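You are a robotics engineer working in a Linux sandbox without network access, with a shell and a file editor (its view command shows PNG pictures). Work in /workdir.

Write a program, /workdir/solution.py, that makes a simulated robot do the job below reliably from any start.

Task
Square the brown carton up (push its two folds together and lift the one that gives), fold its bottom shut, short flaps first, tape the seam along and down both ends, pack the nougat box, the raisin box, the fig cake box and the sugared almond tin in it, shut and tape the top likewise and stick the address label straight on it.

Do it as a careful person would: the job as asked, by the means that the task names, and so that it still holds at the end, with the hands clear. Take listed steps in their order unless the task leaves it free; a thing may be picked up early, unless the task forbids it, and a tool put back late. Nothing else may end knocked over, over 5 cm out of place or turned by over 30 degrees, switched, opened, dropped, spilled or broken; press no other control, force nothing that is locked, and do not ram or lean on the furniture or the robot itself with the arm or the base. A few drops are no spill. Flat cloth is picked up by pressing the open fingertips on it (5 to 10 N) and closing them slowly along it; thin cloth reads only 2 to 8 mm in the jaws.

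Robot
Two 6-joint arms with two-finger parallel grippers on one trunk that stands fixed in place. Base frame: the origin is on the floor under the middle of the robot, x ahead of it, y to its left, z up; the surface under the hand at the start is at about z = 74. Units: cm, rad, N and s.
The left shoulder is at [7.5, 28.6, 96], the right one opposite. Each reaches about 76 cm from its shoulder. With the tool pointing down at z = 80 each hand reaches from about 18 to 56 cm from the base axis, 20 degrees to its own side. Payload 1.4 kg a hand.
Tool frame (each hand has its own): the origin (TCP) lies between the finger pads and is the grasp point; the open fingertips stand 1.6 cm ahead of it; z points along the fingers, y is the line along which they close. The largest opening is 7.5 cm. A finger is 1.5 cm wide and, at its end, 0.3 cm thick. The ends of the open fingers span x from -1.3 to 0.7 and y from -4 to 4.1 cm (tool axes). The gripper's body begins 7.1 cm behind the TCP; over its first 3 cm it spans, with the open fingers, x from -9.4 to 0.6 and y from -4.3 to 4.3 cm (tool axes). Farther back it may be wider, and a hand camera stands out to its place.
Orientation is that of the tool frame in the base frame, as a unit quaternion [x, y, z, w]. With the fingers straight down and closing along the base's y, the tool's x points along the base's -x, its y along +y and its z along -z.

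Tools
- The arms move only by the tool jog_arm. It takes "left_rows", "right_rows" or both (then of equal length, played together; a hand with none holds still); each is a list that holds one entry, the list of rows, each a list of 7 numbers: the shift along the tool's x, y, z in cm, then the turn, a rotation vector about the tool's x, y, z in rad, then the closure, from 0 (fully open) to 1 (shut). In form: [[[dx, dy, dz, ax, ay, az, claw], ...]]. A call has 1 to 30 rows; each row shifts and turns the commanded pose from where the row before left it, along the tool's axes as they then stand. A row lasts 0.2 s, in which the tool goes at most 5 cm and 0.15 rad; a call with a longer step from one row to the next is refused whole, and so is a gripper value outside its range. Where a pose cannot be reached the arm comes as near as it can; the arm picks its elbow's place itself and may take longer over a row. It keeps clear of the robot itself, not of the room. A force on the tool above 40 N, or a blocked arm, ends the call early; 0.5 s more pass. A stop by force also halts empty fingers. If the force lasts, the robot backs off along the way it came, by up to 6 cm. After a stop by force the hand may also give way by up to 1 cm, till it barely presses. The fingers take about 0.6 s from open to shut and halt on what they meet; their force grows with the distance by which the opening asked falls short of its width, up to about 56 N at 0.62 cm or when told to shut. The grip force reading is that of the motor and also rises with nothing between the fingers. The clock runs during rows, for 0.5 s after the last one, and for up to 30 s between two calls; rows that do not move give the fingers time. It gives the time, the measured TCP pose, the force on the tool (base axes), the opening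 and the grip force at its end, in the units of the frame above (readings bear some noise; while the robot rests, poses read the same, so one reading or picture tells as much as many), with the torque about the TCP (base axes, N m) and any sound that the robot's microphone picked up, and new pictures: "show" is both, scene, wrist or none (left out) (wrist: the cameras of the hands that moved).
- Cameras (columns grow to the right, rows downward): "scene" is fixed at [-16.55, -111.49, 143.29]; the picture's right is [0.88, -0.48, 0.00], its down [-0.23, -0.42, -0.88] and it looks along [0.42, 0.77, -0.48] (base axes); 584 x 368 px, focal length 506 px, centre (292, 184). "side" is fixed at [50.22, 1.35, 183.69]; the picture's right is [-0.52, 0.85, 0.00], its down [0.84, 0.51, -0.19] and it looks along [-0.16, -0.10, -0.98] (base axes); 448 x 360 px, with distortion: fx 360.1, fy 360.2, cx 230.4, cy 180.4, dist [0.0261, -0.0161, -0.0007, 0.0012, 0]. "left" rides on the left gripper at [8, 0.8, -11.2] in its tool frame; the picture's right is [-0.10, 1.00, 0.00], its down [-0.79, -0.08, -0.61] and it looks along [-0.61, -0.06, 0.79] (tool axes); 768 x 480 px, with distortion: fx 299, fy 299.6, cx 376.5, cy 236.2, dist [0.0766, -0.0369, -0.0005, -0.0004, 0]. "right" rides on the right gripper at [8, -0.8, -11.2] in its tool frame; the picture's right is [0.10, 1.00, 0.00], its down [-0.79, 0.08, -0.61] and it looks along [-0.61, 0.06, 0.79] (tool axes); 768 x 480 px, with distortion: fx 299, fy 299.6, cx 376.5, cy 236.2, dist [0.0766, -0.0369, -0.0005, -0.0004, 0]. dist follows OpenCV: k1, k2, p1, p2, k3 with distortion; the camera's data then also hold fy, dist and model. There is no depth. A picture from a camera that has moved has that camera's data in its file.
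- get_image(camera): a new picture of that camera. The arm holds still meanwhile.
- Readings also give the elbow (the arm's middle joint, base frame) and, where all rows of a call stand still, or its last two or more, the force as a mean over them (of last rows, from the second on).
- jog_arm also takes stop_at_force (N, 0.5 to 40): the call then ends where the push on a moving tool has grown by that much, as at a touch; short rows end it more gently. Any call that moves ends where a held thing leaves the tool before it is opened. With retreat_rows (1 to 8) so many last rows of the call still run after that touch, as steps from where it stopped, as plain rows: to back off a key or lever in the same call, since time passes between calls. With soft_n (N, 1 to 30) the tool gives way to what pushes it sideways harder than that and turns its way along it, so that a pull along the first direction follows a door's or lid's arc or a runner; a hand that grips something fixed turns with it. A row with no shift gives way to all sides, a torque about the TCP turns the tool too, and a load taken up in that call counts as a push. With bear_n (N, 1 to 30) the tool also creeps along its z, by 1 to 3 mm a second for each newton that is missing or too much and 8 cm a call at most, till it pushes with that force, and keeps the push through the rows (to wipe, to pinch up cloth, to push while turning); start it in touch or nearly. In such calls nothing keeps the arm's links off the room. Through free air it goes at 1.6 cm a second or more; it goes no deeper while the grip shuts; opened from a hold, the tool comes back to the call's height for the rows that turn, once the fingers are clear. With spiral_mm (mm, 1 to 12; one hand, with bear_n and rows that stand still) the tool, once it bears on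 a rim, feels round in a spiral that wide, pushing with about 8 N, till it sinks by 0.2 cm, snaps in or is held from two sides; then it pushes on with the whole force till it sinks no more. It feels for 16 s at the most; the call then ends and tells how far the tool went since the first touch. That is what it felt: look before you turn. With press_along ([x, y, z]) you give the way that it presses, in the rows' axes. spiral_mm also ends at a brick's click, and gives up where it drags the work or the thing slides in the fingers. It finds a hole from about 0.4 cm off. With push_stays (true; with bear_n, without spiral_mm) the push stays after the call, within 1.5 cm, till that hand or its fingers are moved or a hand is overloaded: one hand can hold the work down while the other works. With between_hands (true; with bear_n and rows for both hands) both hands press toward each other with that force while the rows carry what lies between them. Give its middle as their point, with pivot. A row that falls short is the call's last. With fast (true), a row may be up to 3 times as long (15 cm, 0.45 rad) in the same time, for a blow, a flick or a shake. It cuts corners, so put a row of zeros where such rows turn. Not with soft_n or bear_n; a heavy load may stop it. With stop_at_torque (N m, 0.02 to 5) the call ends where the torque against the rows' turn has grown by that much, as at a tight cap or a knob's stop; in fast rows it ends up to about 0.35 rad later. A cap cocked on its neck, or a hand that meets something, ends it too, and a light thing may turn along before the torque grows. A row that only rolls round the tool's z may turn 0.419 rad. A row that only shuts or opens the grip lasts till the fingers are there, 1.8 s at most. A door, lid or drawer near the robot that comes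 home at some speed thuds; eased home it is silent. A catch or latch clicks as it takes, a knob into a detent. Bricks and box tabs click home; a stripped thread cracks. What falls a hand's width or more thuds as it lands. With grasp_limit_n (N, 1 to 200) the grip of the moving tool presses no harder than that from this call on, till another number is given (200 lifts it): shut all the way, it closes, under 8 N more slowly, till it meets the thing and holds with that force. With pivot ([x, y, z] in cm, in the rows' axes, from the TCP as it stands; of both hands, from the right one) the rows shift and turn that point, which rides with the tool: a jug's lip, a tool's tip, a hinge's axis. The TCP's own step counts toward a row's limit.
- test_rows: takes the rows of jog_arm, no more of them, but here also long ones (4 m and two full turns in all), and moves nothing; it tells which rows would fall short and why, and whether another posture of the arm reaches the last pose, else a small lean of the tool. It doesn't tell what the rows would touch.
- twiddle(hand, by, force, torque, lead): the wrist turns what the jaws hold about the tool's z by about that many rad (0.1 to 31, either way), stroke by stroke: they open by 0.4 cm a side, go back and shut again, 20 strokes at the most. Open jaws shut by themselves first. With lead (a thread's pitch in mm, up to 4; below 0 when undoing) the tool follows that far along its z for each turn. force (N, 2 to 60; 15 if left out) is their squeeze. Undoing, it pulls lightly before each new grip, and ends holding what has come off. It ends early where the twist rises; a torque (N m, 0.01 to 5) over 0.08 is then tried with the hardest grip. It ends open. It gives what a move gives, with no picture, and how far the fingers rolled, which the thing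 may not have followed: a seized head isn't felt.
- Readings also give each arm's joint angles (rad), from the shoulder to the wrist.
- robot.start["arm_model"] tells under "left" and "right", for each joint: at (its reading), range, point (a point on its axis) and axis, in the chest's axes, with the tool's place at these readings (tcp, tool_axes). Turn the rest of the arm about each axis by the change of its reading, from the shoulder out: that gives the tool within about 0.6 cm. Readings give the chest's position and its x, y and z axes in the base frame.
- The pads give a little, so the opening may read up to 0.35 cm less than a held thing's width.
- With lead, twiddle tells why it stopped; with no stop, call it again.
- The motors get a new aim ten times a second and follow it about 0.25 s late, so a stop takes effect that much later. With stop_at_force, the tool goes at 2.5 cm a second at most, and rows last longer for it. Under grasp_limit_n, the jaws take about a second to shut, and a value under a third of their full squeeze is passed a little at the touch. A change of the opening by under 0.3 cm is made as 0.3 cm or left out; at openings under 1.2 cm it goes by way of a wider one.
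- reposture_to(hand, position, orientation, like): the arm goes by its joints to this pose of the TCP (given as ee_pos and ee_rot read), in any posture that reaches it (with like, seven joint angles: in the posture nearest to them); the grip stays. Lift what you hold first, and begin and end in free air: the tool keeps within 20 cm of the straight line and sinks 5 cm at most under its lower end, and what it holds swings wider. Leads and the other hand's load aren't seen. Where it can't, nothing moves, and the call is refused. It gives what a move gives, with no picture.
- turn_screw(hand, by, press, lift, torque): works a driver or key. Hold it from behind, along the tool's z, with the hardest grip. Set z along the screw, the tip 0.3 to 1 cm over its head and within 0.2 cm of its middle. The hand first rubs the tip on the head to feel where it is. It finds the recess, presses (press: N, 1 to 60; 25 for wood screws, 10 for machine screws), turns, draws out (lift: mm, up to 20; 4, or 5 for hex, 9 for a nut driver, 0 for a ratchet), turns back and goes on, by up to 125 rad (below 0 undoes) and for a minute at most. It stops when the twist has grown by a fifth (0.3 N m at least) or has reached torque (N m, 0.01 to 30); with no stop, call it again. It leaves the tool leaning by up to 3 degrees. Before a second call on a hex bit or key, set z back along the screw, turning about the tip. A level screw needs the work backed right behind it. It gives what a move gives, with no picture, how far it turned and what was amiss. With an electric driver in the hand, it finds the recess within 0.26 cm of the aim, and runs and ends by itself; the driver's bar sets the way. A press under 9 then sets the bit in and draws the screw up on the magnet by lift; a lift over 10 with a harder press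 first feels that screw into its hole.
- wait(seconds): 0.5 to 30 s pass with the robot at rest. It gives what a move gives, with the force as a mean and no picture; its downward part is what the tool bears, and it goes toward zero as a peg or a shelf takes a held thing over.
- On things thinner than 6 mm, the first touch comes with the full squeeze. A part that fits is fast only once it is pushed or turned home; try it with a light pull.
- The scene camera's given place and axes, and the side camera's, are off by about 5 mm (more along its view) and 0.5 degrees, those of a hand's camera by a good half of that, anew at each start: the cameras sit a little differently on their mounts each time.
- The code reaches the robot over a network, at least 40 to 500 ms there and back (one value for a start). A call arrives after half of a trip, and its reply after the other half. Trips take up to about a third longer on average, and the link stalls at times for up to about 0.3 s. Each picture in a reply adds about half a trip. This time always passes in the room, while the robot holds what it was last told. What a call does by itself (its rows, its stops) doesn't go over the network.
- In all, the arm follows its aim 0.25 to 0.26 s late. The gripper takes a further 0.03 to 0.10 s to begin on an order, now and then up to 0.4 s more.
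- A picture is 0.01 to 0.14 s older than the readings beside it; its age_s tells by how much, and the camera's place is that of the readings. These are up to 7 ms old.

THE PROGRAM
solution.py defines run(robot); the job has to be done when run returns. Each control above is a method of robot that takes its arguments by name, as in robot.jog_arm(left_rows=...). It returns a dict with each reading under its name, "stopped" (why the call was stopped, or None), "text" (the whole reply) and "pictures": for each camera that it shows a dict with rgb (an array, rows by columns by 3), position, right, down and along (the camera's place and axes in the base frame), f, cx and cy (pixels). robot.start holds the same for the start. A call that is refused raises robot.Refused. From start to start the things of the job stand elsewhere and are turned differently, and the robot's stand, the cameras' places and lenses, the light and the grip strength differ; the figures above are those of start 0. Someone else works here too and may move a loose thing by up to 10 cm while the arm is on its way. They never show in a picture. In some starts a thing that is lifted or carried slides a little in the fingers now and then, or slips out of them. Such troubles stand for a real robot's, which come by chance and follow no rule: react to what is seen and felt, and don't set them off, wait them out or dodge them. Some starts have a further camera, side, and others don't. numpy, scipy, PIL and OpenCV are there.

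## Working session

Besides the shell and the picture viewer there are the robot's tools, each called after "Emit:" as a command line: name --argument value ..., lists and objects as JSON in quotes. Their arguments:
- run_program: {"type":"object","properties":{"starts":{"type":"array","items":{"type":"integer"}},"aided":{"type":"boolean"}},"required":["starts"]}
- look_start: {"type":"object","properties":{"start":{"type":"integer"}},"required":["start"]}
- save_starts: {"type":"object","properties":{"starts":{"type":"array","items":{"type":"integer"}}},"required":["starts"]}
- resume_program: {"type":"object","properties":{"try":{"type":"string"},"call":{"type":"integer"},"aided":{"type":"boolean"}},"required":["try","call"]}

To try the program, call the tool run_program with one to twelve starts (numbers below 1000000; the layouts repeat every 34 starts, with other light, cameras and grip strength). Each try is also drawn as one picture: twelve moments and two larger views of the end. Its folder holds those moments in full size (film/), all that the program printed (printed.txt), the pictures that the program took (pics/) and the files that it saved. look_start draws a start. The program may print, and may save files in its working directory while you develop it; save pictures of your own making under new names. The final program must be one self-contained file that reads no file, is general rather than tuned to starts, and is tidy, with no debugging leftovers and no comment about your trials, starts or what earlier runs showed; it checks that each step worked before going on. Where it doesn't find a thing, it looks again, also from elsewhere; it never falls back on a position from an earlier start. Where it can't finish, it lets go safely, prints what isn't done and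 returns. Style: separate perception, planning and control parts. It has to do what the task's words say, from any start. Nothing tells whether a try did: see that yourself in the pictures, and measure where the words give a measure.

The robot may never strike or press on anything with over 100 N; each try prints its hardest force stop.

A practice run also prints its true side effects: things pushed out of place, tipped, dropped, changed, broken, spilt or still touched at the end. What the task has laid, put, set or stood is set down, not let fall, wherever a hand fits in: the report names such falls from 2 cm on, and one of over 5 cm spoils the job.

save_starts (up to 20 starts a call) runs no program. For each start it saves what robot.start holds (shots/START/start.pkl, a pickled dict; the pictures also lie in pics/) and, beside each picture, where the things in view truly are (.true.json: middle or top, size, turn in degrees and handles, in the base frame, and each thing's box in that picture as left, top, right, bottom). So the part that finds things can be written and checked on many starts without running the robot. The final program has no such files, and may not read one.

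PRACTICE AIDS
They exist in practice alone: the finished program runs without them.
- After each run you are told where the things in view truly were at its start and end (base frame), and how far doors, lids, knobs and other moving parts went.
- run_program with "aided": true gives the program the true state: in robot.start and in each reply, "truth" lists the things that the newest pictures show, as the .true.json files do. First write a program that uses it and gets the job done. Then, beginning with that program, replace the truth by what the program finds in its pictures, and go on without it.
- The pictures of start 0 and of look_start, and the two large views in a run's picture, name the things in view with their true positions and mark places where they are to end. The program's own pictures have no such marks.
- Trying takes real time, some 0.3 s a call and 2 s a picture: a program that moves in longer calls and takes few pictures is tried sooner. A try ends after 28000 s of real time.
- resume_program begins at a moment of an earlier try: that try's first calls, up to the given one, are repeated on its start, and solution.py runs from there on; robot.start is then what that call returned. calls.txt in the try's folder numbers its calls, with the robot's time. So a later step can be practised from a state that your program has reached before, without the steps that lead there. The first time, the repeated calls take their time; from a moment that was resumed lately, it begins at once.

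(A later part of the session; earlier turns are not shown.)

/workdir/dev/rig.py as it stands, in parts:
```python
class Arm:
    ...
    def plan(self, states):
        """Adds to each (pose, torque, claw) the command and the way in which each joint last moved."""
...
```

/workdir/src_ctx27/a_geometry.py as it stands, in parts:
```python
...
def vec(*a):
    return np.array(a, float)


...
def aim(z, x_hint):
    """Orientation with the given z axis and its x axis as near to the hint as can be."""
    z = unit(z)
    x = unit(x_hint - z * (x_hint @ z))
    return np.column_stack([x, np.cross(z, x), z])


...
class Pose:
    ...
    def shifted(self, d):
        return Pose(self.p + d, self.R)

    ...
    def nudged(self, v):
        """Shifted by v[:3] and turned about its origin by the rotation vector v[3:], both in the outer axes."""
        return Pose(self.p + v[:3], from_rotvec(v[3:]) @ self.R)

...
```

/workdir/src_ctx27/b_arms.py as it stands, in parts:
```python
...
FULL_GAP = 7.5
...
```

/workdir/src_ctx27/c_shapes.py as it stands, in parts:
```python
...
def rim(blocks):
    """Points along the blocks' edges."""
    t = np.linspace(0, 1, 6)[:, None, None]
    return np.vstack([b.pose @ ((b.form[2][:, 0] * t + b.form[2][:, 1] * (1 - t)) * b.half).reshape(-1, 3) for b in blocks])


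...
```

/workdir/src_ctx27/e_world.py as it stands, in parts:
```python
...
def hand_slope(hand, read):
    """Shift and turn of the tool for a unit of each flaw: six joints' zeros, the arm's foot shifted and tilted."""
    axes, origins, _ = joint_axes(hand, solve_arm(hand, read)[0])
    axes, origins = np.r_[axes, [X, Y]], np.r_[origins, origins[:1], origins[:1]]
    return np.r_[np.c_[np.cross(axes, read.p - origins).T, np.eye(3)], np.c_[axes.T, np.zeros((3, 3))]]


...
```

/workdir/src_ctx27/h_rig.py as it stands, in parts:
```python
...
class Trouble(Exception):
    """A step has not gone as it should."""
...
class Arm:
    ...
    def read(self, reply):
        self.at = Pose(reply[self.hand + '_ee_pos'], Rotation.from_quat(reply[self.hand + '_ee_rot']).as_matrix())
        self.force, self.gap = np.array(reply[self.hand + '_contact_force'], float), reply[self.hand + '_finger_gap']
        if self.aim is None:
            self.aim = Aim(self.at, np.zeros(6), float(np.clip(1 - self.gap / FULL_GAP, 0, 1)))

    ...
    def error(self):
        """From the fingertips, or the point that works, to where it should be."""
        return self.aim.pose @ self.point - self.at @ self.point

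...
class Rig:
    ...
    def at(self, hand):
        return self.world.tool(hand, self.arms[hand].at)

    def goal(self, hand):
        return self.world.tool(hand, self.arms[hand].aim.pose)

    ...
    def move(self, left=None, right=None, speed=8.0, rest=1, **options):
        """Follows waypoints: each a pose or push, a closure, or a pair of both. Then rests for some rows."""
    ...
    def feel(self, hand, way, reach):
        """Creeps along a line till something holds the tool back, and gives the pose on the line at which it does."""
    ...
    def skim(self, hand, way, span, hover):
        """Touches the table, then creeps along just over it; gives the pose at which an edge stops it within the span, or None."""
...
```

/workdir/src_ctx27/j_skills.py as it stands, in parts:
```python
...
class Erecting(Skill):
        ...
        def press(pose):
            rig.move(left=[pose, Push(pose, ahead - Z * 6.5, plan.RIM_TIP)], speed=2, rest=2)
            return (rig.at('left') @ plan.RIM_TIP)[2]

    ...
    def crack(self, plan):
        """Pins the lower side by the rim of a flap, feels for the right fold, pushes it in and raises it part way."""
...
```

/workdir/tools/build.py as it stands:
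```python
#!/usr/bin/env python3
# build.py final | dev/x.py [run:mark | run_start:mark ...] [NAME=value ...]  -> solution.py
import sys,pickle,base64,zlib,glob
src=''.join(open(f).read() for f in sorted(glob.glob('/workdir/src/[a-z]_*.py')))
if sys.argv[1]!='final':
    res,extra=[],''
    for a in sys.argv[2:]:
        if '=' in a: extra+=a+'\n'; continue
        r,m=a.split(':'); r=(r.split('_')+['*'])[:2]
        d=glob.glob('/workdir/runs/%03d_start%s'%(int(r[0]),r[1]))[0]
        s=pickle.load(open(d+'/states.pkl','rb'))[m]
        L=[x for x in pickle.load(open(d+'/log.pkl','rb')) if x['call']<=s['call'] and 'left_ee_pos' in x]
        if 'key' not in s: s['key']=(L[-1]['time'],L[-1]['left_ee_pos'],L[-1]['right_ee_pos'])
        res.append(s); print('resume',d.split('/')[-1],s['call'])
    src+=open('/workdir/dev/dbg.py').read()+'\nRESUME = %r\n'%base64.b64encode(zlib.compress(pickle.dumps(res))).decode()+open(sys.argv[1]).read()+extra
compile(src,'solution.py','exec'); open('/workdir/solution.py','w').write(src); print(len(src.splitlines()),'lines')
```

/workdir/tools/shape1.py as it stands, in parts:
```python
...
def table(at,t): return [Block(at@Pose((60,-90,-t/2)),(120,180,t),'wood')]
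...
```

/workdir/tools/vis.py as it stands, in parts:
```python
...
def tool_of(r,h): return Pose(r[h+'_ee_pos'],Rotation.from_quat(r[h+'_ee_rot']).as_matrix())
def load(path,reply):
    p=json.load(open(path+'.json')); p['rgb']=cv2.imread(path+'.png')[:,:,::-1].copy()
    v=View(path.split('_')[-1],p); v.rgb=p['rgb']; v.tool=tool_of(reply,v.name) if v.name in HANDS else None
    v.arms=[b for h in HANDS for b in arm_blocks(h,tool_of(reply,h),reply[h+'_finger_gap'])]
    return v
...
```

```bash
cd /workdir; grep -n "def settle" -A14 src/h_rig.py; grep -n "def feel" -A22 src/h_rig.py; grep -n "\.feel(\|\.skim(" src/*.py | cut -c1-170; grep -n "^class Arm" -A62 src/h_rig.py | cut -c1-170; grep -n "def move" -A32 src/h_rig.py | cut -c1-170
```

```text
180:    def settle(self, *hands, within=0.15, tries=2):
181-        """In free air: trims the commands till the tools stand at their goals; after overshooting, by less."""
182-        before = dict.fromkeys(hands, np.zeros(3))
183-        for _ in range(tries):
184-            errors = {hand: arm.error for hand, arm in self.arms.items()
185-                      if hand in hands and within < norm(arm.error) < 2.2 and arm.force @ unit(arm.error) > -10}
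186-            for hand, error in errors.items():
187-                gain = 1 if before[hand] @ error >= 0 else norm(before[hand]) / (norm(before[hand]) + norm(error))
188-                self.arms[hand].aim.trim = self.arms[hand].aim.trim + gain * error
189-            before.update(errors)
190-            if errors:
191-                self.move(**dict.fromkeys(errors, ()))
192-
193-    def reach(self, speed=6.0, **ways):
194-        """Moves through free air and settles."""
249:    def feel(self, hand, way, reach):
250-        """Creeps along a line till something holds the tool back, and gives the pose on the line at which it does."""
251-        arm, start, idle = self.arms[hand], self.goal(hand), self.arms[hand].force
252-        for gone in np.arange(0.25, reach, 0.25):
253-            if arm.error @ way < 0.36:
254-                arm.aim.trim = arm.aim.trim + 0.7 * (arm.error - way * (arm.error @ way))
255-            self.move(**{hand: start.shifted(way * gone)}, speed=2.5)
256-            if arm.error @ way > 0.6 or (idle - arm.force) @ way > 3.5:
257-                return self.goal(hand).shifted(-way * (arm.error @ way))
258-        raise Trouble(f'the {hand} hand felt nothing')
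259-
260-    def skim(self, hand, way, span, hover):
261-        """Touches the table, then creeps along just over it; gives the pose at which an edge stops it within the span, or None."""
262-        arm, (least, reach) = self.arms[hand], span
263-        self.settle(hand)
264-        idle, gone = arm.force, 0.0
265-        start = self.feel(hand, -Z, 3.0).shifted(Z * hover)
266-        for _ in range(3):
267-            self.move(**{hand: [start.shifted(Z * 0.8), start.shifted(Z * 0.15)]}, speed=4)
268-            if arm.error[2] < 0.25:
269-                break
270-            arm.aim.trim = arm.aim.trim + Z * arm.error[2]
271-        for _ in range(math.ceil(reach / 0.3) + 9):
src/h_rig.py:265:        start = self.feel(hand, -Z, 3.0).shifted(Z * hover)
src/j_skills.py:158:        rig.skim('left', ahead, (1.9, 2.8), self.hover)
src/j_skills.py:171:        met = rig.skim('right', plan.fold.R[:, 1], (0.5, 3.6), 0.3)
23:class Arm:
24-    """One arm's readings, and the commands that bring its soft, rubbing joints where they are wanted."""
25-    unsure = False
26-
27-    def __init__(self, hand):
28-        self.hand, self.aim, self.point = hand, None, TIP
29-        self.weight, self.weight_at, self.load = 0.0, TIP, np.zeros((0, 4))
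30-
31-    def read(self, reply):
32-        self.at = Pose(reply[self.hand + '_ee_pos'], Rotation.from_quat(reply[self.hand + '_ee_rot']).as_matrix())
33-        self.force, self.gap = np.array(reply[self.hand + '_contact_force'], float), reply[self.hand + '_finger_gap']
34-        if self.aim is None:
35-            self.aim = Aim(self.at, np.zeros(6), float(np.clip(1 - self.gap / FULL_GAP, 0, 1)))
36-
37-    def carry(self, weight=0.0, at=TIP, balls=np.zeros((0, 4))):
38-        self.weight, self.weight_at, self.load = weight, at, balls
39-
40-    def forget(self):
41-        """The robot has set its command to about where the tool is."""
42-        self.aim, self.unsure = Aim(self.at, np.zeros(6), self.aim.claw), True
43-
44-    def rebase(self):
45-        """In free air: takes the robot's command to be the one that holds the tool where it is."""
46-        lead = self.aim.command.shifted(-self.aim.trim) @ self.aim.pose.inv()
47-        self.aim.pose, self.aim.command, self.aim.trim = self.at, lead @ self.at, np.zeros(3)
48-
49-    @property
50-    def error(self):
51-        """From the fingertips, or the point that works, to where it should be."""
52-        return self.aim.pose @ self.point - self.at @ self.point
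53-
54-    def command(self, aims):
55-        """Works out each aim's command, which leads the joints by their friction, the load and the push."""
56-        last, q_last = self.aim, solve_arm(self.hand, self.aim.pose)[0]
57-        for aim_ in aims:
58-            q = solve_arm(self.hand, aim_.pose)[0]
59-            aim_.drift = np.clip(last.drift + (q - q_last) / 0.004, -1, 1)
60-            aim_.trim = last.trim * math.exp(-norm(aim_.pose.p - last.pose.p) / 15)
61-            friction = vec(0.004, 0.006 + 0.0002 * norm((aim_.pose.p - ARM_BASE[self.hand])[:2]), 0.009, 0.007, 0.008, 0.006)
62-            lead = friction * aim_.drift + aim_.lead + strain(self.hand, Push(aim_.pose, Z * self.weight, self.weight_at))
63-            led = tool_pose(self.hand, q + lead) @ tool_pose(self.hand, q).inv() @ aim_.pose
64-            aim_.command = within_reach(self.hand, led.shifted(aim_.trim))
65-            last, q_last = aim_, q
66-        return aims
67-
68-
69-class Rig:
70-    """Both arms and the cameras. Poses are the true ones; the world knows how they read."""
71-
72-    def __init__(self, robot, world):
73-        self.robot, self.world, self.heard = robot, world, ''
74-        self.arms = {hand: Arm(hand) for hand in HANDS}
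75-        self.take(robot.start)
76-        pictures = robot.start['pictures']
77-        self.fixed_cameras = [name for name in pictures if name not in HANDS]
78-        self.mounts = {hand: View(hand, pictures[hand]).pose.inv() @ self.arms[hand].at for hand in HANDS}
79-
80-    def take(self, reply):
81-        if 'left_ee_pos' in reply:
82-            for arm in self.arms.values():
83-                arm.read(reply)
84-        self.heard += str(reply.get('heard') or '')
85-        return reply
116:    def move(self, left=None, right=None, speed=8.0, rest=1, **options):
117-        """Follows waypoints: each a pose or push, a closure, or a pair of both. Then rests for some rows."""
118-        ways = {hand: way if isinstance(way, list) else [way] for hand, way in zip(HANDS, (left, right)) if way is not None}
119-        tracks = {hand: [self.arms[hand].aim] for hand in ways}
120-        for i in range(max(map(len, ways.values()))):
121-            ends = {hand: self.next_aim(hand, tracks[hand][-1], way[i] if i < len(way) else ()) for hand, way in ways.items()}
122-            count = math.ceil(max(self.rows_between(hand, tracks[hand][-1], end, speed) for hand, end in ends.items()))
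123-            for hand, end in ends.items():
124-                start = tracks[hand][-1]
125-                tracks[hand] += [Aim(start.pose.toward(end.pose, t), start.lead + (end.lead - start.lead) * t, end.claw)
126-                                 for t in np.linspace(0, 1, count + 1)[1:]]
127-        self.play({hand: track[1:] for hand, track in tracks.items()}, rest, options)
128-
129-    def both(self, stances, **how):
130-        self.move([stance['left'] for stance in stances], [stance['right'] for stance in stances], **how)
131-
132-    def next_aim(self, hand, last, waypoint):
133-        pose, lead, claw = last.pose, last.lead, last.claw
134-        for part in waypoint if isinstance(waypoint, tuple) else (waypoint,):
135-            if isinstance(part, Pose):
136-                pose, lead = self.world.reading(hand, part), strain(hand, part)
137-            else:
138-                claw = float(part)
139-        return Aim(pose, lead, claw)
140-
141-    @staticmethod
142-    def rows_between(hand, start, end, speed):
143-        distance, angle = start.pose.gap(end.pose)
144-        swing = abs(solve_arm(hand, end.pose)[0] - solve_arm(hand, start.pose)[0])[:3].max()
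145-        return max(1, 5 * distance / speed - 1e-6, 80 * swing / speed, angle / 0.1, abs(end.lead - start.lead).max() / 0.02)
146-
147-    def play(self, tracks, rest, options):
148-        """Sends the aims as rows, both hands' together, in calls of 30 at most."""
```

```bash
cd /workdir && cat > /tmp/feels.py <<'E'
exec(open('/workdir/tools/vis.py').read())
import glob,pickle
np.set_printoptions(precision=2)
for d in sorted(glob.glob('/workdir/runs/12[458]_*')):
    L=pickle.load(open(d+'/log.pkl','rb'))
    P=[r for r in L if r['where'].startswith('press') and 'pin_rim' in r['where'] and 'left_ee_pos' in r]
    for a,b in zip(P[::2],P[1::2]):
        def z(r):
            t=tool_of(r,'left'); t=t.nudged(hand_slope('left',t)@r['flaws']['left']); return (t@vec(-0.25,FULL_GAP/2,1.6))[2]
        S=[r for r in L if a['call']<r['call']<b['call']]
        print(d[-3:],' '.join('%.1f/%.1f/%d'%(z(r)-z(a),r['err']['left'][2],r['left_contact_force'][2]) for r in S[:9]),'... %.2f'%(z(S[-2])-z(a)))
E
python3 /tmp/feels.py
```

```text
200 2.1/-0.8/0 2.7/-1.4/0 1.5/-0.3/0 0.1/0.9/3 0.1/0.6/4 0.1/0.6/3 0.2/0.6/1 0.8/0.0/1 0.3/0.3/1 ... 0.74
201 1.9/-0.6/-1 2.1/-0.8/0 1.8/-0.5/0 0.4/0.7/1 0.2/0.6/3 0.1/0.4/4 0.2/0.7/1 0.8/0.1/1 0.6/0.1/0 ... 0.59
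201 2.2/-0.8/-1 2.5/-1.2/0 1.4/-0.1/0 0.2/0.9/0 0.1/0.7/2 0.1/0.4/4 0.1/0.2/6 0.1/0.7/2 0.5/0.3/1 ... 0.85
203 1.8/-0.7/0 2.2/-1.2/0 0.9/0.1/1 0.1/0.6/5 0.1/0.7/2 0.5/0.3/1 0.7/0.1/1 0.4/0.3/1 0.4/0.3/0 ... 0.71
204 2.6/-1.0/0 3.0/-1.4/0 1.4/0.1/0 0.1/1.3/1 0.1/1.0/5 0.0/0.7/4 0.1/0.7/2 0.7/0.1/1 0.3/0.3/1 ... 0.59
205 2.1/-0.8/0 2.4/-1.1/0 1.4/-0.1/1 0.1/1.0/0 0.1/0.8/5 0.1/0.6/5 0.4/0.3/0 0.8/-0.0/0 0.3/0.4/0 ... 0.64
205 2.0/-0.6/0 2.1/-0.7/0 2.0/-0.6/1 0.3/0.8/0 0.2/0.8/4 0.1/0.6/2 0.6/0.2/0 0.5/0.1/0 0.4/0.2/1 ... 0.52
206 2.2/-0.7/0 1.9/-0.4/-1 1.8/-0.3/0 1.4/-0.1/0 0.8/0.2/1 0.6/0.1/0 0.3/0.2/0 0.2/0.0/1 0.2/-0.2/2 ... 0.70
207 2.3/-0.8/-1 2.6/-1.1/0 1.4/0.1/1 0.2/1.1/1 0.1/0.9/6 0.1/0.7/5 0.1/0.6/0 0.8/-0.0/0 0.5/0.1/1 ... 0.68
208 1.9/-0.4/0 2.2/-0.8/1 1.4/-0.1/1 0.2/0.9/1 0.1/0.8/4 0.1/0.6/9 0.1/0.6/4 0.5/0.2/0 0.6/0.0/1 ... 0.63
209 2.2/-0.7/0 2.4/-1.0/0 1.8/-0.4/0 0.2/1.0/0 0.1/0.8/4 0.1/0.7/3 0.5/0.3/0 0.8/0.0/0 0.5/0.2/0 ... 0.73
210 2.1/-0.8/-1 2.4/-1.2/0 0.9/0.3/1 0.2/0.8/4 0.1/0.5/5 0.2/0.7/3 0.6/0.3/0 0.8/0.1/1 0.5/0.3/0 ... 0.76
211 1.5/-0.1/0 1.8/-0.5/0 1.4/-0.1/0 1.6/-0.5/0 0.8/-0.0/1 0.6/-0.0/0 0.2/0.1/2 0.1/-0.1/2 0.2/-0.3/2 ... 0.54
212 2.4/-1.0/0 2.2/-0.8/1 1.1/0.2/0 0.1/1.0/2 0.1/0.8/5 0.1/0.7/7 0.3/0.4/1 0.8/0.0/0 0.6/0.0/0 ... 0.56
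213 1.7/-0.2/-1 1.7/-0.2/0 1.7/-0.2/0 0.8/0.5/1 0.6/0.4/0 0.3/0.5/1 0.3/0.3/2 0.2/0.1/4 0.4/0.5/0 ... 0.78
214 2.1/-0.8/-1 2.5/-1.1/1 1.2/0.2/0 0.1/1.0/1 0.1/0.7/3 0.1/0.5/4 0.1/0.7/2 0.5/0.4/1 0.8/0.1/0 ... 0.66
215 2.3/-0.9/0 2.6/-1.2/0 1.8/-0.4/0 0.2/0.9/1 0.1/0.8/3 0.1/0.5/4 0.1/0.7/3 0.3/0.5/1 0.7/0.1/1 ... 0.66
216 1.6/-0.2/-1 1.6/-0.2/-1 1.6/-0.2/1 1.0/0.1/1 0.6/0.2/1 0.2/0.4/2 0.2/0.2/3 0.1/-0.1/2 0.1/-0.3/1 ... 0.57
217 2.2/-0.7/-1 2.5/-1.0/0 1.3/0.1/0 0.1/1.1/3 0.1/0.8/6 0.1/0.6/5 0.4/0.3/1 0.7/0.1/0 0.5/0.2/0 ... 0.63
218 1.2/-0.2/-1 1.3/-0.3/-2 1.3/-0.3/0 1.1/-0.4/0 0.6/-0.2/0 0.3/-0.1/0 0.2/-0.3/0 0.2/-0.5/2 0.1/-0.7/3 ... 0.61
219 1.8/-0.5/-1 2.0/-0.7/0 2.1/-0.8/0 0.5/0.5/0 0.2/0.6/0 0.2/0.4/4 0.1/0.2/7 0.2/0.6/1 0.7/0.1/0 ... 0.69
219 2.0/-0.6/0 2.0/-0.7/0 1.9/-0.5/0 0.8/0.3/0 0.5/0.4/0 0.2/0.4/2 0.2/0.2/3 0.5/0.3/0 1.1/-0.3/0 ... 0.93
219 2.0/-0.6/0 2.3/-0.9/0 2.3/-0.9/2 0.3/0.8/1 0.2/0.7/1 0.2/0.5/4 0.2/0.2/3 0.1/-0.0/4 0.1/-0.3/5 ... 0.62
220 2.0/-0.5/0 2.0/-0.6/0 2.0/-0.6/0 0.8/0.4/1 0.5/0.5/0 0.3/0.4/1 0.2/0.2/3 0.2/-0.0/4 0.4/0.5/1 ... 0.68
221 2.0/-0.7/-2 2.2/-1.0/0 1.4/-0.2/0 0.1/0.9/3 0.1/0.6/7 0.1/0.7/6 0.4/0.4/1 0.8/-0.0/1 0.5/0.2/0 ... 0.64
222 1.8/-0.7/-1 2.1/-1.1/0 2.0/-0.9/1 0.1/0.7/3 0.1/0.4/4 0.1/0.2/4 0.1/-0.1/6 0.1/0.7/4 0.3/0.5/0 ... 0.75
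223 1.7/-0.4/0 1.6/-0.4/0 1.8/-0.6/0 1.5/-0.5/1 0.7/0.0/1 0.7/-0.2/0 0.5/-0.2/1 0.2/-0.2/1 0.1/-0.4/2 ... 0.72
227 0.6/0.6/-1 1.4/-0.2/0 1.5/-0.2/0 1.6/-0.6/1 2.7/-0.4/0 1.6/0.5/0 2.0/0.2/0 2.4/-0.2/0 2.2/-0.1/1 ... 2.14
227 0.8/0.5/0 1.8/-0.5/-1 1.8/-0.5/0 1.8/-0.7/1 3.1/-0.7/1 1.5/0.7/0 1.9/0.3/0 2.4/-0.1/0 2.6/-0.3/0 ... 2.23
227 0.5/0.9/0 2.0/-0.6/-1 2.0/-0.6/-1 2.1/-1.0/0 3.0/-0.4/1 2.0/0.4/0 2.4/0.1/1 2.7/-0.3/0 2.6/-0.2/0 ... 2.39
```

```bash
cd /workdir && cat > /tmp/feels2.py <<'E'
exec(open('/workdir/tools/vis.py').read())
import glob,pickle
for d in sorted(glob.glob('/workdir/runs/12[458]_*')):
    L=pickle.load(open(d+'/log.pkl','rb')); o=[]
    for h,key,pt in (('left','pin_rim',vec(-0.25,FULL_GAP/2,1.6)),('right','crack',vec(-0.25,-FULL_GAP/2,1.6))):
        def z(r):
            t=tool_of(r,h); t=t.nudged(hand_slope(h,t)@r['flaws'][h]); return (t@pt)[2]-74
        for a,b in zip(L,L[1:]):
            rows=lambda r:r['args'].get(h+'_rows',[[]])[0]
            if a['where'].startswith(key) and a['where']==b['where'] and 'left_rows' not in (a['args'] if h=='right' else ()) and 0<len(rows(a))<=3 and len(rows(b))>=4 and (not o or o[-1][0]!=(h,a['where']) or a['call']-o[-1][1]>25):
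                o.append(((h,a['where']),a['call'],'%s z%.2f lag%.1f F%d'%(h[0],z(a),-a['err'][h][2],a[h+'_contact_force'][2])))
    print(d[-3:],' | '.join(x[2] for x in o))
E
python3 /tmp/feels2.py; sed -n 146,174p src/j_skills.py | cut -c1-150 | grep -n "skim\|table"
```

```text
200 r z-0.01 lag0.4 F4
201 l z0.14 lag-0.4 F4 | l z0.02 lag-0.2 F6 | r z0.04 lag0.5 F3 | r z-0.03 lag0.7 F6
202 
203 r z0.08 lag0.3 F5
204 r z-0.14 lag0.3 F3
205 r z-0.28 lag0.4 F6
206 l z-0.06 lag0.7 F3 | r z-0.03 lag0.4 F5
207 r z-0.18 lag0.5 F4
208 r z0.10 lag0.3 F5
209 r z0.13 lag0.8 F6
210 r z-0.09 lag0.6 F5
211 l z0.11 lag0.8 F4 | r z0.18 lag0.2 F4
212 r z0.27 lag0.7 F5
213 l z-0.03 lag-0.1 F4 | r z0.24 lag0.2 F4
214 l z0.01 lag-0.5 F4 | r z0.28 lag0.2 F4
215 r z-0.09 lag0.4 F3
216 l z0.06 lag0.8 F4 | r z0.36 lag0.8 F6
217 r z0.03 lag0.5 F5
218 l z0.48 lag0.7 F3 | r z-0.26 lag0.5 F4
219 l z0.10 lag-0.2 F7 | l z0.07 lag-0.2 F3 | l z-0.00 lag0.5 F6 | r z0.03 lag0.5 F6 | r z0.04 lag0.8 F6 | r z-0.04 lag0.7 F5
220 l z0.08 lag0.0 F4 | r z-0.12 lag0.4 F3
221 r z0.24 lag0.5 F5
222 l z0.32 lag0.1 F6 | r z0.18 lag0.1 F3
223 l z0.18 lag0.6 F4 | r z0.27 lag0.7 F5
227 l z1.68 lag0.6 F1 | l z1.78 lag0.7 F1 | l z2.05 lag1.0 F0
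4:        Its height, against that at which it presses on the table, tells what it has met."""
11:        table = press(plan.rim(-9.6, -0.1))
13:        rig.skim('left', ahead, (1.9, 2.8), self.hover)
15:        height = press(pinned) - table
26:        met = rig.skim('right', plan.fold.R[:, 1], (0.5, 3.6), 0.3)
```

```bash
cd /workdir && cat > /tmp/e13.py <<'E'
def sub(path,*pairs):
    s=open(path).read()
    for a,b in pairs:
        assert s.count(a)==1,(path,a)
        s=s.replace(a,b)
    open(path,'w').write(s)
s=open('src/h_rig.py').read()
old=s[s.index("    def feel(self, hand, way, reach):"):s.index("    def skim(self")]
sub('src/h_rig.py',(old,'''    def feel_table(self, hand, floor):
        """Creeps down till the table holds the tool back, and gives the pose at which it does. Joints that stick hold it
        back too, so its lagging counts only close over floor, the tool's height with a finger on the table."""
        arm, start, idle = self.arms[hand], self.goal(hand), self.arms[hand].force
        for gone in np.arange(0.25, 3.6, 0.25):
            if arm.error[2] > -0.36:
                arm.aim.trim = arm.aim.trim + 0.7 * arm.error * (1, 1, 0)
            self.move(**{hand: start.shifted(-Z * gone)}, speed=2.5)
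            if (arm.error[2] < -0.6 and self.at(hand).p[2] < floor + 0.3) or (arm.force - idle)[2] > 3.5:
                return self.goal(hand).shifted(-Z * arm.error[2])
        raise Trouble(f'the {hand} hand has not felt the table')

'''),("def skim(self, hand, way, span, hover):","def skim(self, hand, way, span, floor, hover):"),
("self.feel(hand, -Z, 3.0)","self.feel_table(hand, floor)"))
sub('src/j_skills.py',
("        table = press(plan.rim(-9.6, -0.1))\n","        table = press(plan.rim(-9.6, -0.1))\n        floor = rig.at('left').p[2]\n"),
("(1.9, 2.8), self.hover)","(1.9, 2.8), floor, self.hover)"),
("(0.5, 3.6), 0.3)","(0.5, 3.6), plan.crack(0).p[2], 0.3)"))
E
python3 /tmp/e13.py && python3 tools/build.py dev/x_fresh.py STOP=4 PATIENCE=3
```

```text
3144 lines
```

Emit:
resume_program --try "126_start227" --call 155

```text
start 227: the program ran to its end; ended at 534 s after 140 calls; force stops 0; side effects: none; picture: runs/129_start227/film.png
truly, at the start (base frame, cm): brown carton middle [53.8, -28.9, 74.2], turned -104.0 degrees; nougat box middle [54.0, 15.5, 75.2], turned -61.0 degrees; brown carton inside top [49.7, -27.9, 81.8], turned -104.0 degrees; raisin box middle [42.2, -0.5, 75.8], turned -93.0 degrees; fig cake box middle [32.5, -3.1, 75.5], turned 179.0 degrees; sugared almond tin middle [46.4, -10.0, 76.9], turned -80.0 degrees; address label middle [59.8, -3.6, 81.5], turned -68.0 degrees; brown carton front bottom flap middle [45.4, -26.9, 74.2], turned to 0.0 degrees (shut 90.0, open 0.0); brown carton left bottom flap middle [46.6, -23.5, 74.8], turned to 0.0 degrees (shut 90.0, open 0.0); brown carton back bottom flap middle [41.9, -41.4, 75.1], turned to 0.0 degrees (shut 90.0, open 0.0); brown carton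 right bottom flap middle [41.4, -44.9, 74.4], turned to -0.0 degrees (shut 90.0, open 0.0); brown carton left wall middle [54.6, -25.5, 74.8], turned to 2.0 degrees (shut 90.0, open 0.0); brown carton back wall middle [50.2, -43.5, 75.1], turned to 178.0 degrees (shut 90.0, open 0.0); brown carton left top flap middle [62.6, -27.5, 74.8], turned to 0.0 degrees (shut 90.0, open 0.0); brown carton front top flap middle [62.2, -31.0, 74.2], turned to 0.0 degrees (shut 90.0, open 0.0); brown carton back top flap middle [58.6, -45.5, 75.1], turned to 0.0 degrees (shut 90.0, open 0.0)
truly, at the end (base frame, cm): brown carton middle [28.3, -0.9, 86.4], turned -116.0 degrees; nougat box middle [54.0, 15.5, 75.2], turned -61.0 degrees; brown carton inside top [35.2, -4.3, 90.6], turned -116.0 degrees; raisin box middle [31.1, 21.9, 75.8], turned 0.0 degrees; fig cake box middle [30.3, 30.8, 75.5], turned -180.0 degrees; sugared almond tin middle [38.8, 29.8, 76.9], turned -35.0 degrees; address label middle [59.8, -3.6, 81.5], turned -68.0 degrees; brown carton left bottom flap middle [40.1, 5.7, 94.6], turned to 0.5 degrees (shut 90.0, open 0.0); brown carton right bottom flap middle [30.3, -14.4, 94.6], turned to -0.4 degrees (shut 90.0, open 0.0); brown carton front bottom flap middle [28.3, -0.9, 95.0], turned to 0.1 degrees (shut 90.0, open 0.0); brown carton left wall middle [40.1, 5.7, 86.4], turned to 89.4 degrees (shut 90.0, open 0.0); brown carton right wall middle [30.4, -14.4, 86.4], turned to 89.4 degrees (shut 90.0, open 0.0); brown carton back bottom flap middle [42.2, -7.8, 95.0], turned to -0.9 degrees (shut 90.0, open 0.0); brown carton back wall middle [42.1, -7.7, 86.4], turned to 90.6 degrees (shut 90.0, open 0.0); brown carton left top flap middle [40.1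, 5.7, 78.2], turned to 0.0 degrees (shut 90.0, open 0.0); brown carton right top flap middle [30.3, -14.4, 78.2], turned to -0.1 degrees (shut 90.0, open 0.0)
truly, parts that move: brown carton front bottom flap turns from 90 (shut) to 0 (open) degrees: 0 at the start, -0.2 to 0.1 on the way, 0.1 at the end; brown carton left bottom flap turns from 90 (shut) to 0 (open) degrees: 0 at the start, -0.4 to 0.6 on the way, 0.5 at the end; brown carton back bottom flap turns from 90 (shut) to 0 (open) degrees: 0 at the start, -0.9 to 0 on the way, -0.9 at the end; brown carton right bottom flap turns from 90 (shut) to 0 (open) degrees: -0 at the start, -0.6 to 1.4 on the way, -0.4 at the end; brown carton left wall turns from 90 (shut) to 0 (open) degrees: 2 at the start, 2 to 135 on the way, 89.4 at the end; brown carton back wall turns from 90 (shut) to 0 (open) degrees: 178 at the start, 45 to 178 on the way, 90.6 at the end; brown carton left top flap turns from 90 (shut) to 0 (open) degrees: 0 at the start, 0 to 0 on the way, 0 at the end; brown carton front top flap turns from 90 (shut) to 0 (open) degrees: 0 at the start, 0 to 1.5 on the way, 1.5 at the end
```

```bash
cd /workdir && cp final_126.bak solution.py && d=$(ls -d runs/129_*) && cut -c1-160 $d/trace.txt | tail -24; sed -i 's/12\[458\]_/12[9]_/' /tmp/rims.py /tmp/feels.py; python3 /tmp/rims.py; python3 /tmp/feels.py
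```

```text
#0 == mark 0 sim 0 real 4
#0 >> find the things
#0 find carton [48.1 -36.8 -35.8] 2s
#0 find table [24.7 34.8 -0.1] 0s
#0 find poster [72.6 -21.5 -0.1] 2s
#22 find gun [63 -61.8 1 ] 2s
#22 find feeder [59.6 -3.7 22.2] 1s
#22 find nougat box [54.4 15.1 -60.9] 1s
#22 find fig cake box [30.2 30.8 0.4] 1s
#22 find raisin box [31.1 21.9 -0.4] 1s
#22 find sugared almond tin [38.9 30 -0 ] 0s
#22 == mark 1 sim 302 real 70
#22 >> clear the work area
#22 == mark 2 sim 302 real 70
#22 >> square the carton up
#28 see carton lrss [48 -36.8 -35.8] -> [48 -36.8 -35.9] 136 0.84 0s
#86 see carton lrss [48 -36.8 -35.9 70 ] -> [48.6 -37.1 -36.9 73.1] 109 0.75 0s
#101 see carton lrss [48.6 -37.1 -36.9 73.1] -> [48.9 -36.6 -36.6 2 ] 119 0.78 1s
#102 == mark 3 sim 459 real 214
#102 >> stand it bottom up
#110 see carton lrss [48.9 -36.6 -36.6 2 ] -> [49 -36.8 -36.2 1.5] 231 0.79 0s
#135 see carton lrss [36.6 -4.5 64 0 0 0 0 0 ] -> [35.1 -4.4 64.1 -0.3 0.5 -1.2 -0.5 -1.1] 113 0.76 0s
#135 == mark 4 sim 533 real 319
129_start227 [ 46. -15.  74.] h0.35 d3.3 n20 Fz12/8
227 0.6/0.7/0 1.6/-0.4/-1 1.6/-0.3/0 1.8/-0.9/0 1.2/-0.5/1 1.0/-0.5/0 0.7/-0.5/0 0.5/-0.5/0 0.3/-0.6/1 ... 0.84
```

```bash
cd /workdir && python3 tools/build.py final && diff final_126.bak solution.py; cp solution.py final_130.bak; cp -r src src_ctx27b
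```

```text
2964 lines
2127,2128c2127,2129
<     def feel(self, hand, way, reach):
<         """Creeps along a line till something holds the tool back, and gives the pose on the line at which it does."""
---
>     def feel_table(self, hand, floor):
>         """Creeps down till the table holds the tool back, and gives the pose at which it does. Joints that stick hold it
>         back too, so its lagging counts only close over floor, the tool's height with a finger on the table."""
2130,2136c2131,2137
<         for gone in np.arange(0.25, reach, 0.25):
<             if arm.error @ way < 0.36:
<                 arm.aim.trim = arm.aim.trim + 0.7 * (arm.error - way * (arm.error @ way))
<             self.move(**{hand: start.shifted(way * gone)}, speed=2.5)
<             if arm.error @ way > 0.6 or (idle - arm.force) @ way > 3.5:
<                 return self.goal(hand).shifted(-way * (arm.error @ way))
<         raise Trouble(f'the {hand} hand felt nothing')
---
>         for gone in np.arange(0.25, 3.6, 0.25):
>             if arm.error[2] > -0.36:
>                 arm.aim.trim = arm.aim.trim + 0.7 * arm.error * (1, 1, 0)
>             self.move(**{hand: start.shifted(-Z * gone)}, speed=2.5)
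>             if (arm.error[2] < -0.6 and self.at(hand).p[2] < floor + 0.3) or (arm.force - idle)[2] > 3.5:
>                 return self.goal(hand).shifted(-Z * arm.error[2])
>         raise Trouble(f'the {hand} hand has not felt the table')
2138c2139
<     def skim(self, hand, way, span, hover):
---
>     def skim(self, hand, way, span, floor, hover):
2143c2144
<         start = self.feel(hand, -Z, 3.0).shifted(Z * hover)
---
>         start = self.feel_table(hand, floor).shifted(Z * hover)
2382a2384
>         floor = rig.at('left').p[2]
2384c2386
<         rig.skim('left', ahead, (1.9, 2.8), self.hover)
---
>         rig.skim('left', ahead, (1.9, 2.8), floor, self.hover)
2397c2399
<         met = rig.skim('right', plan.fold.R[:, 1], (0.5, 3.6), 0.3)
---
>         met = rig.skim('right', plan.fold.R[:, 1], (0.5, 3.6), plan.crack(0).p[2], 0.3)
```

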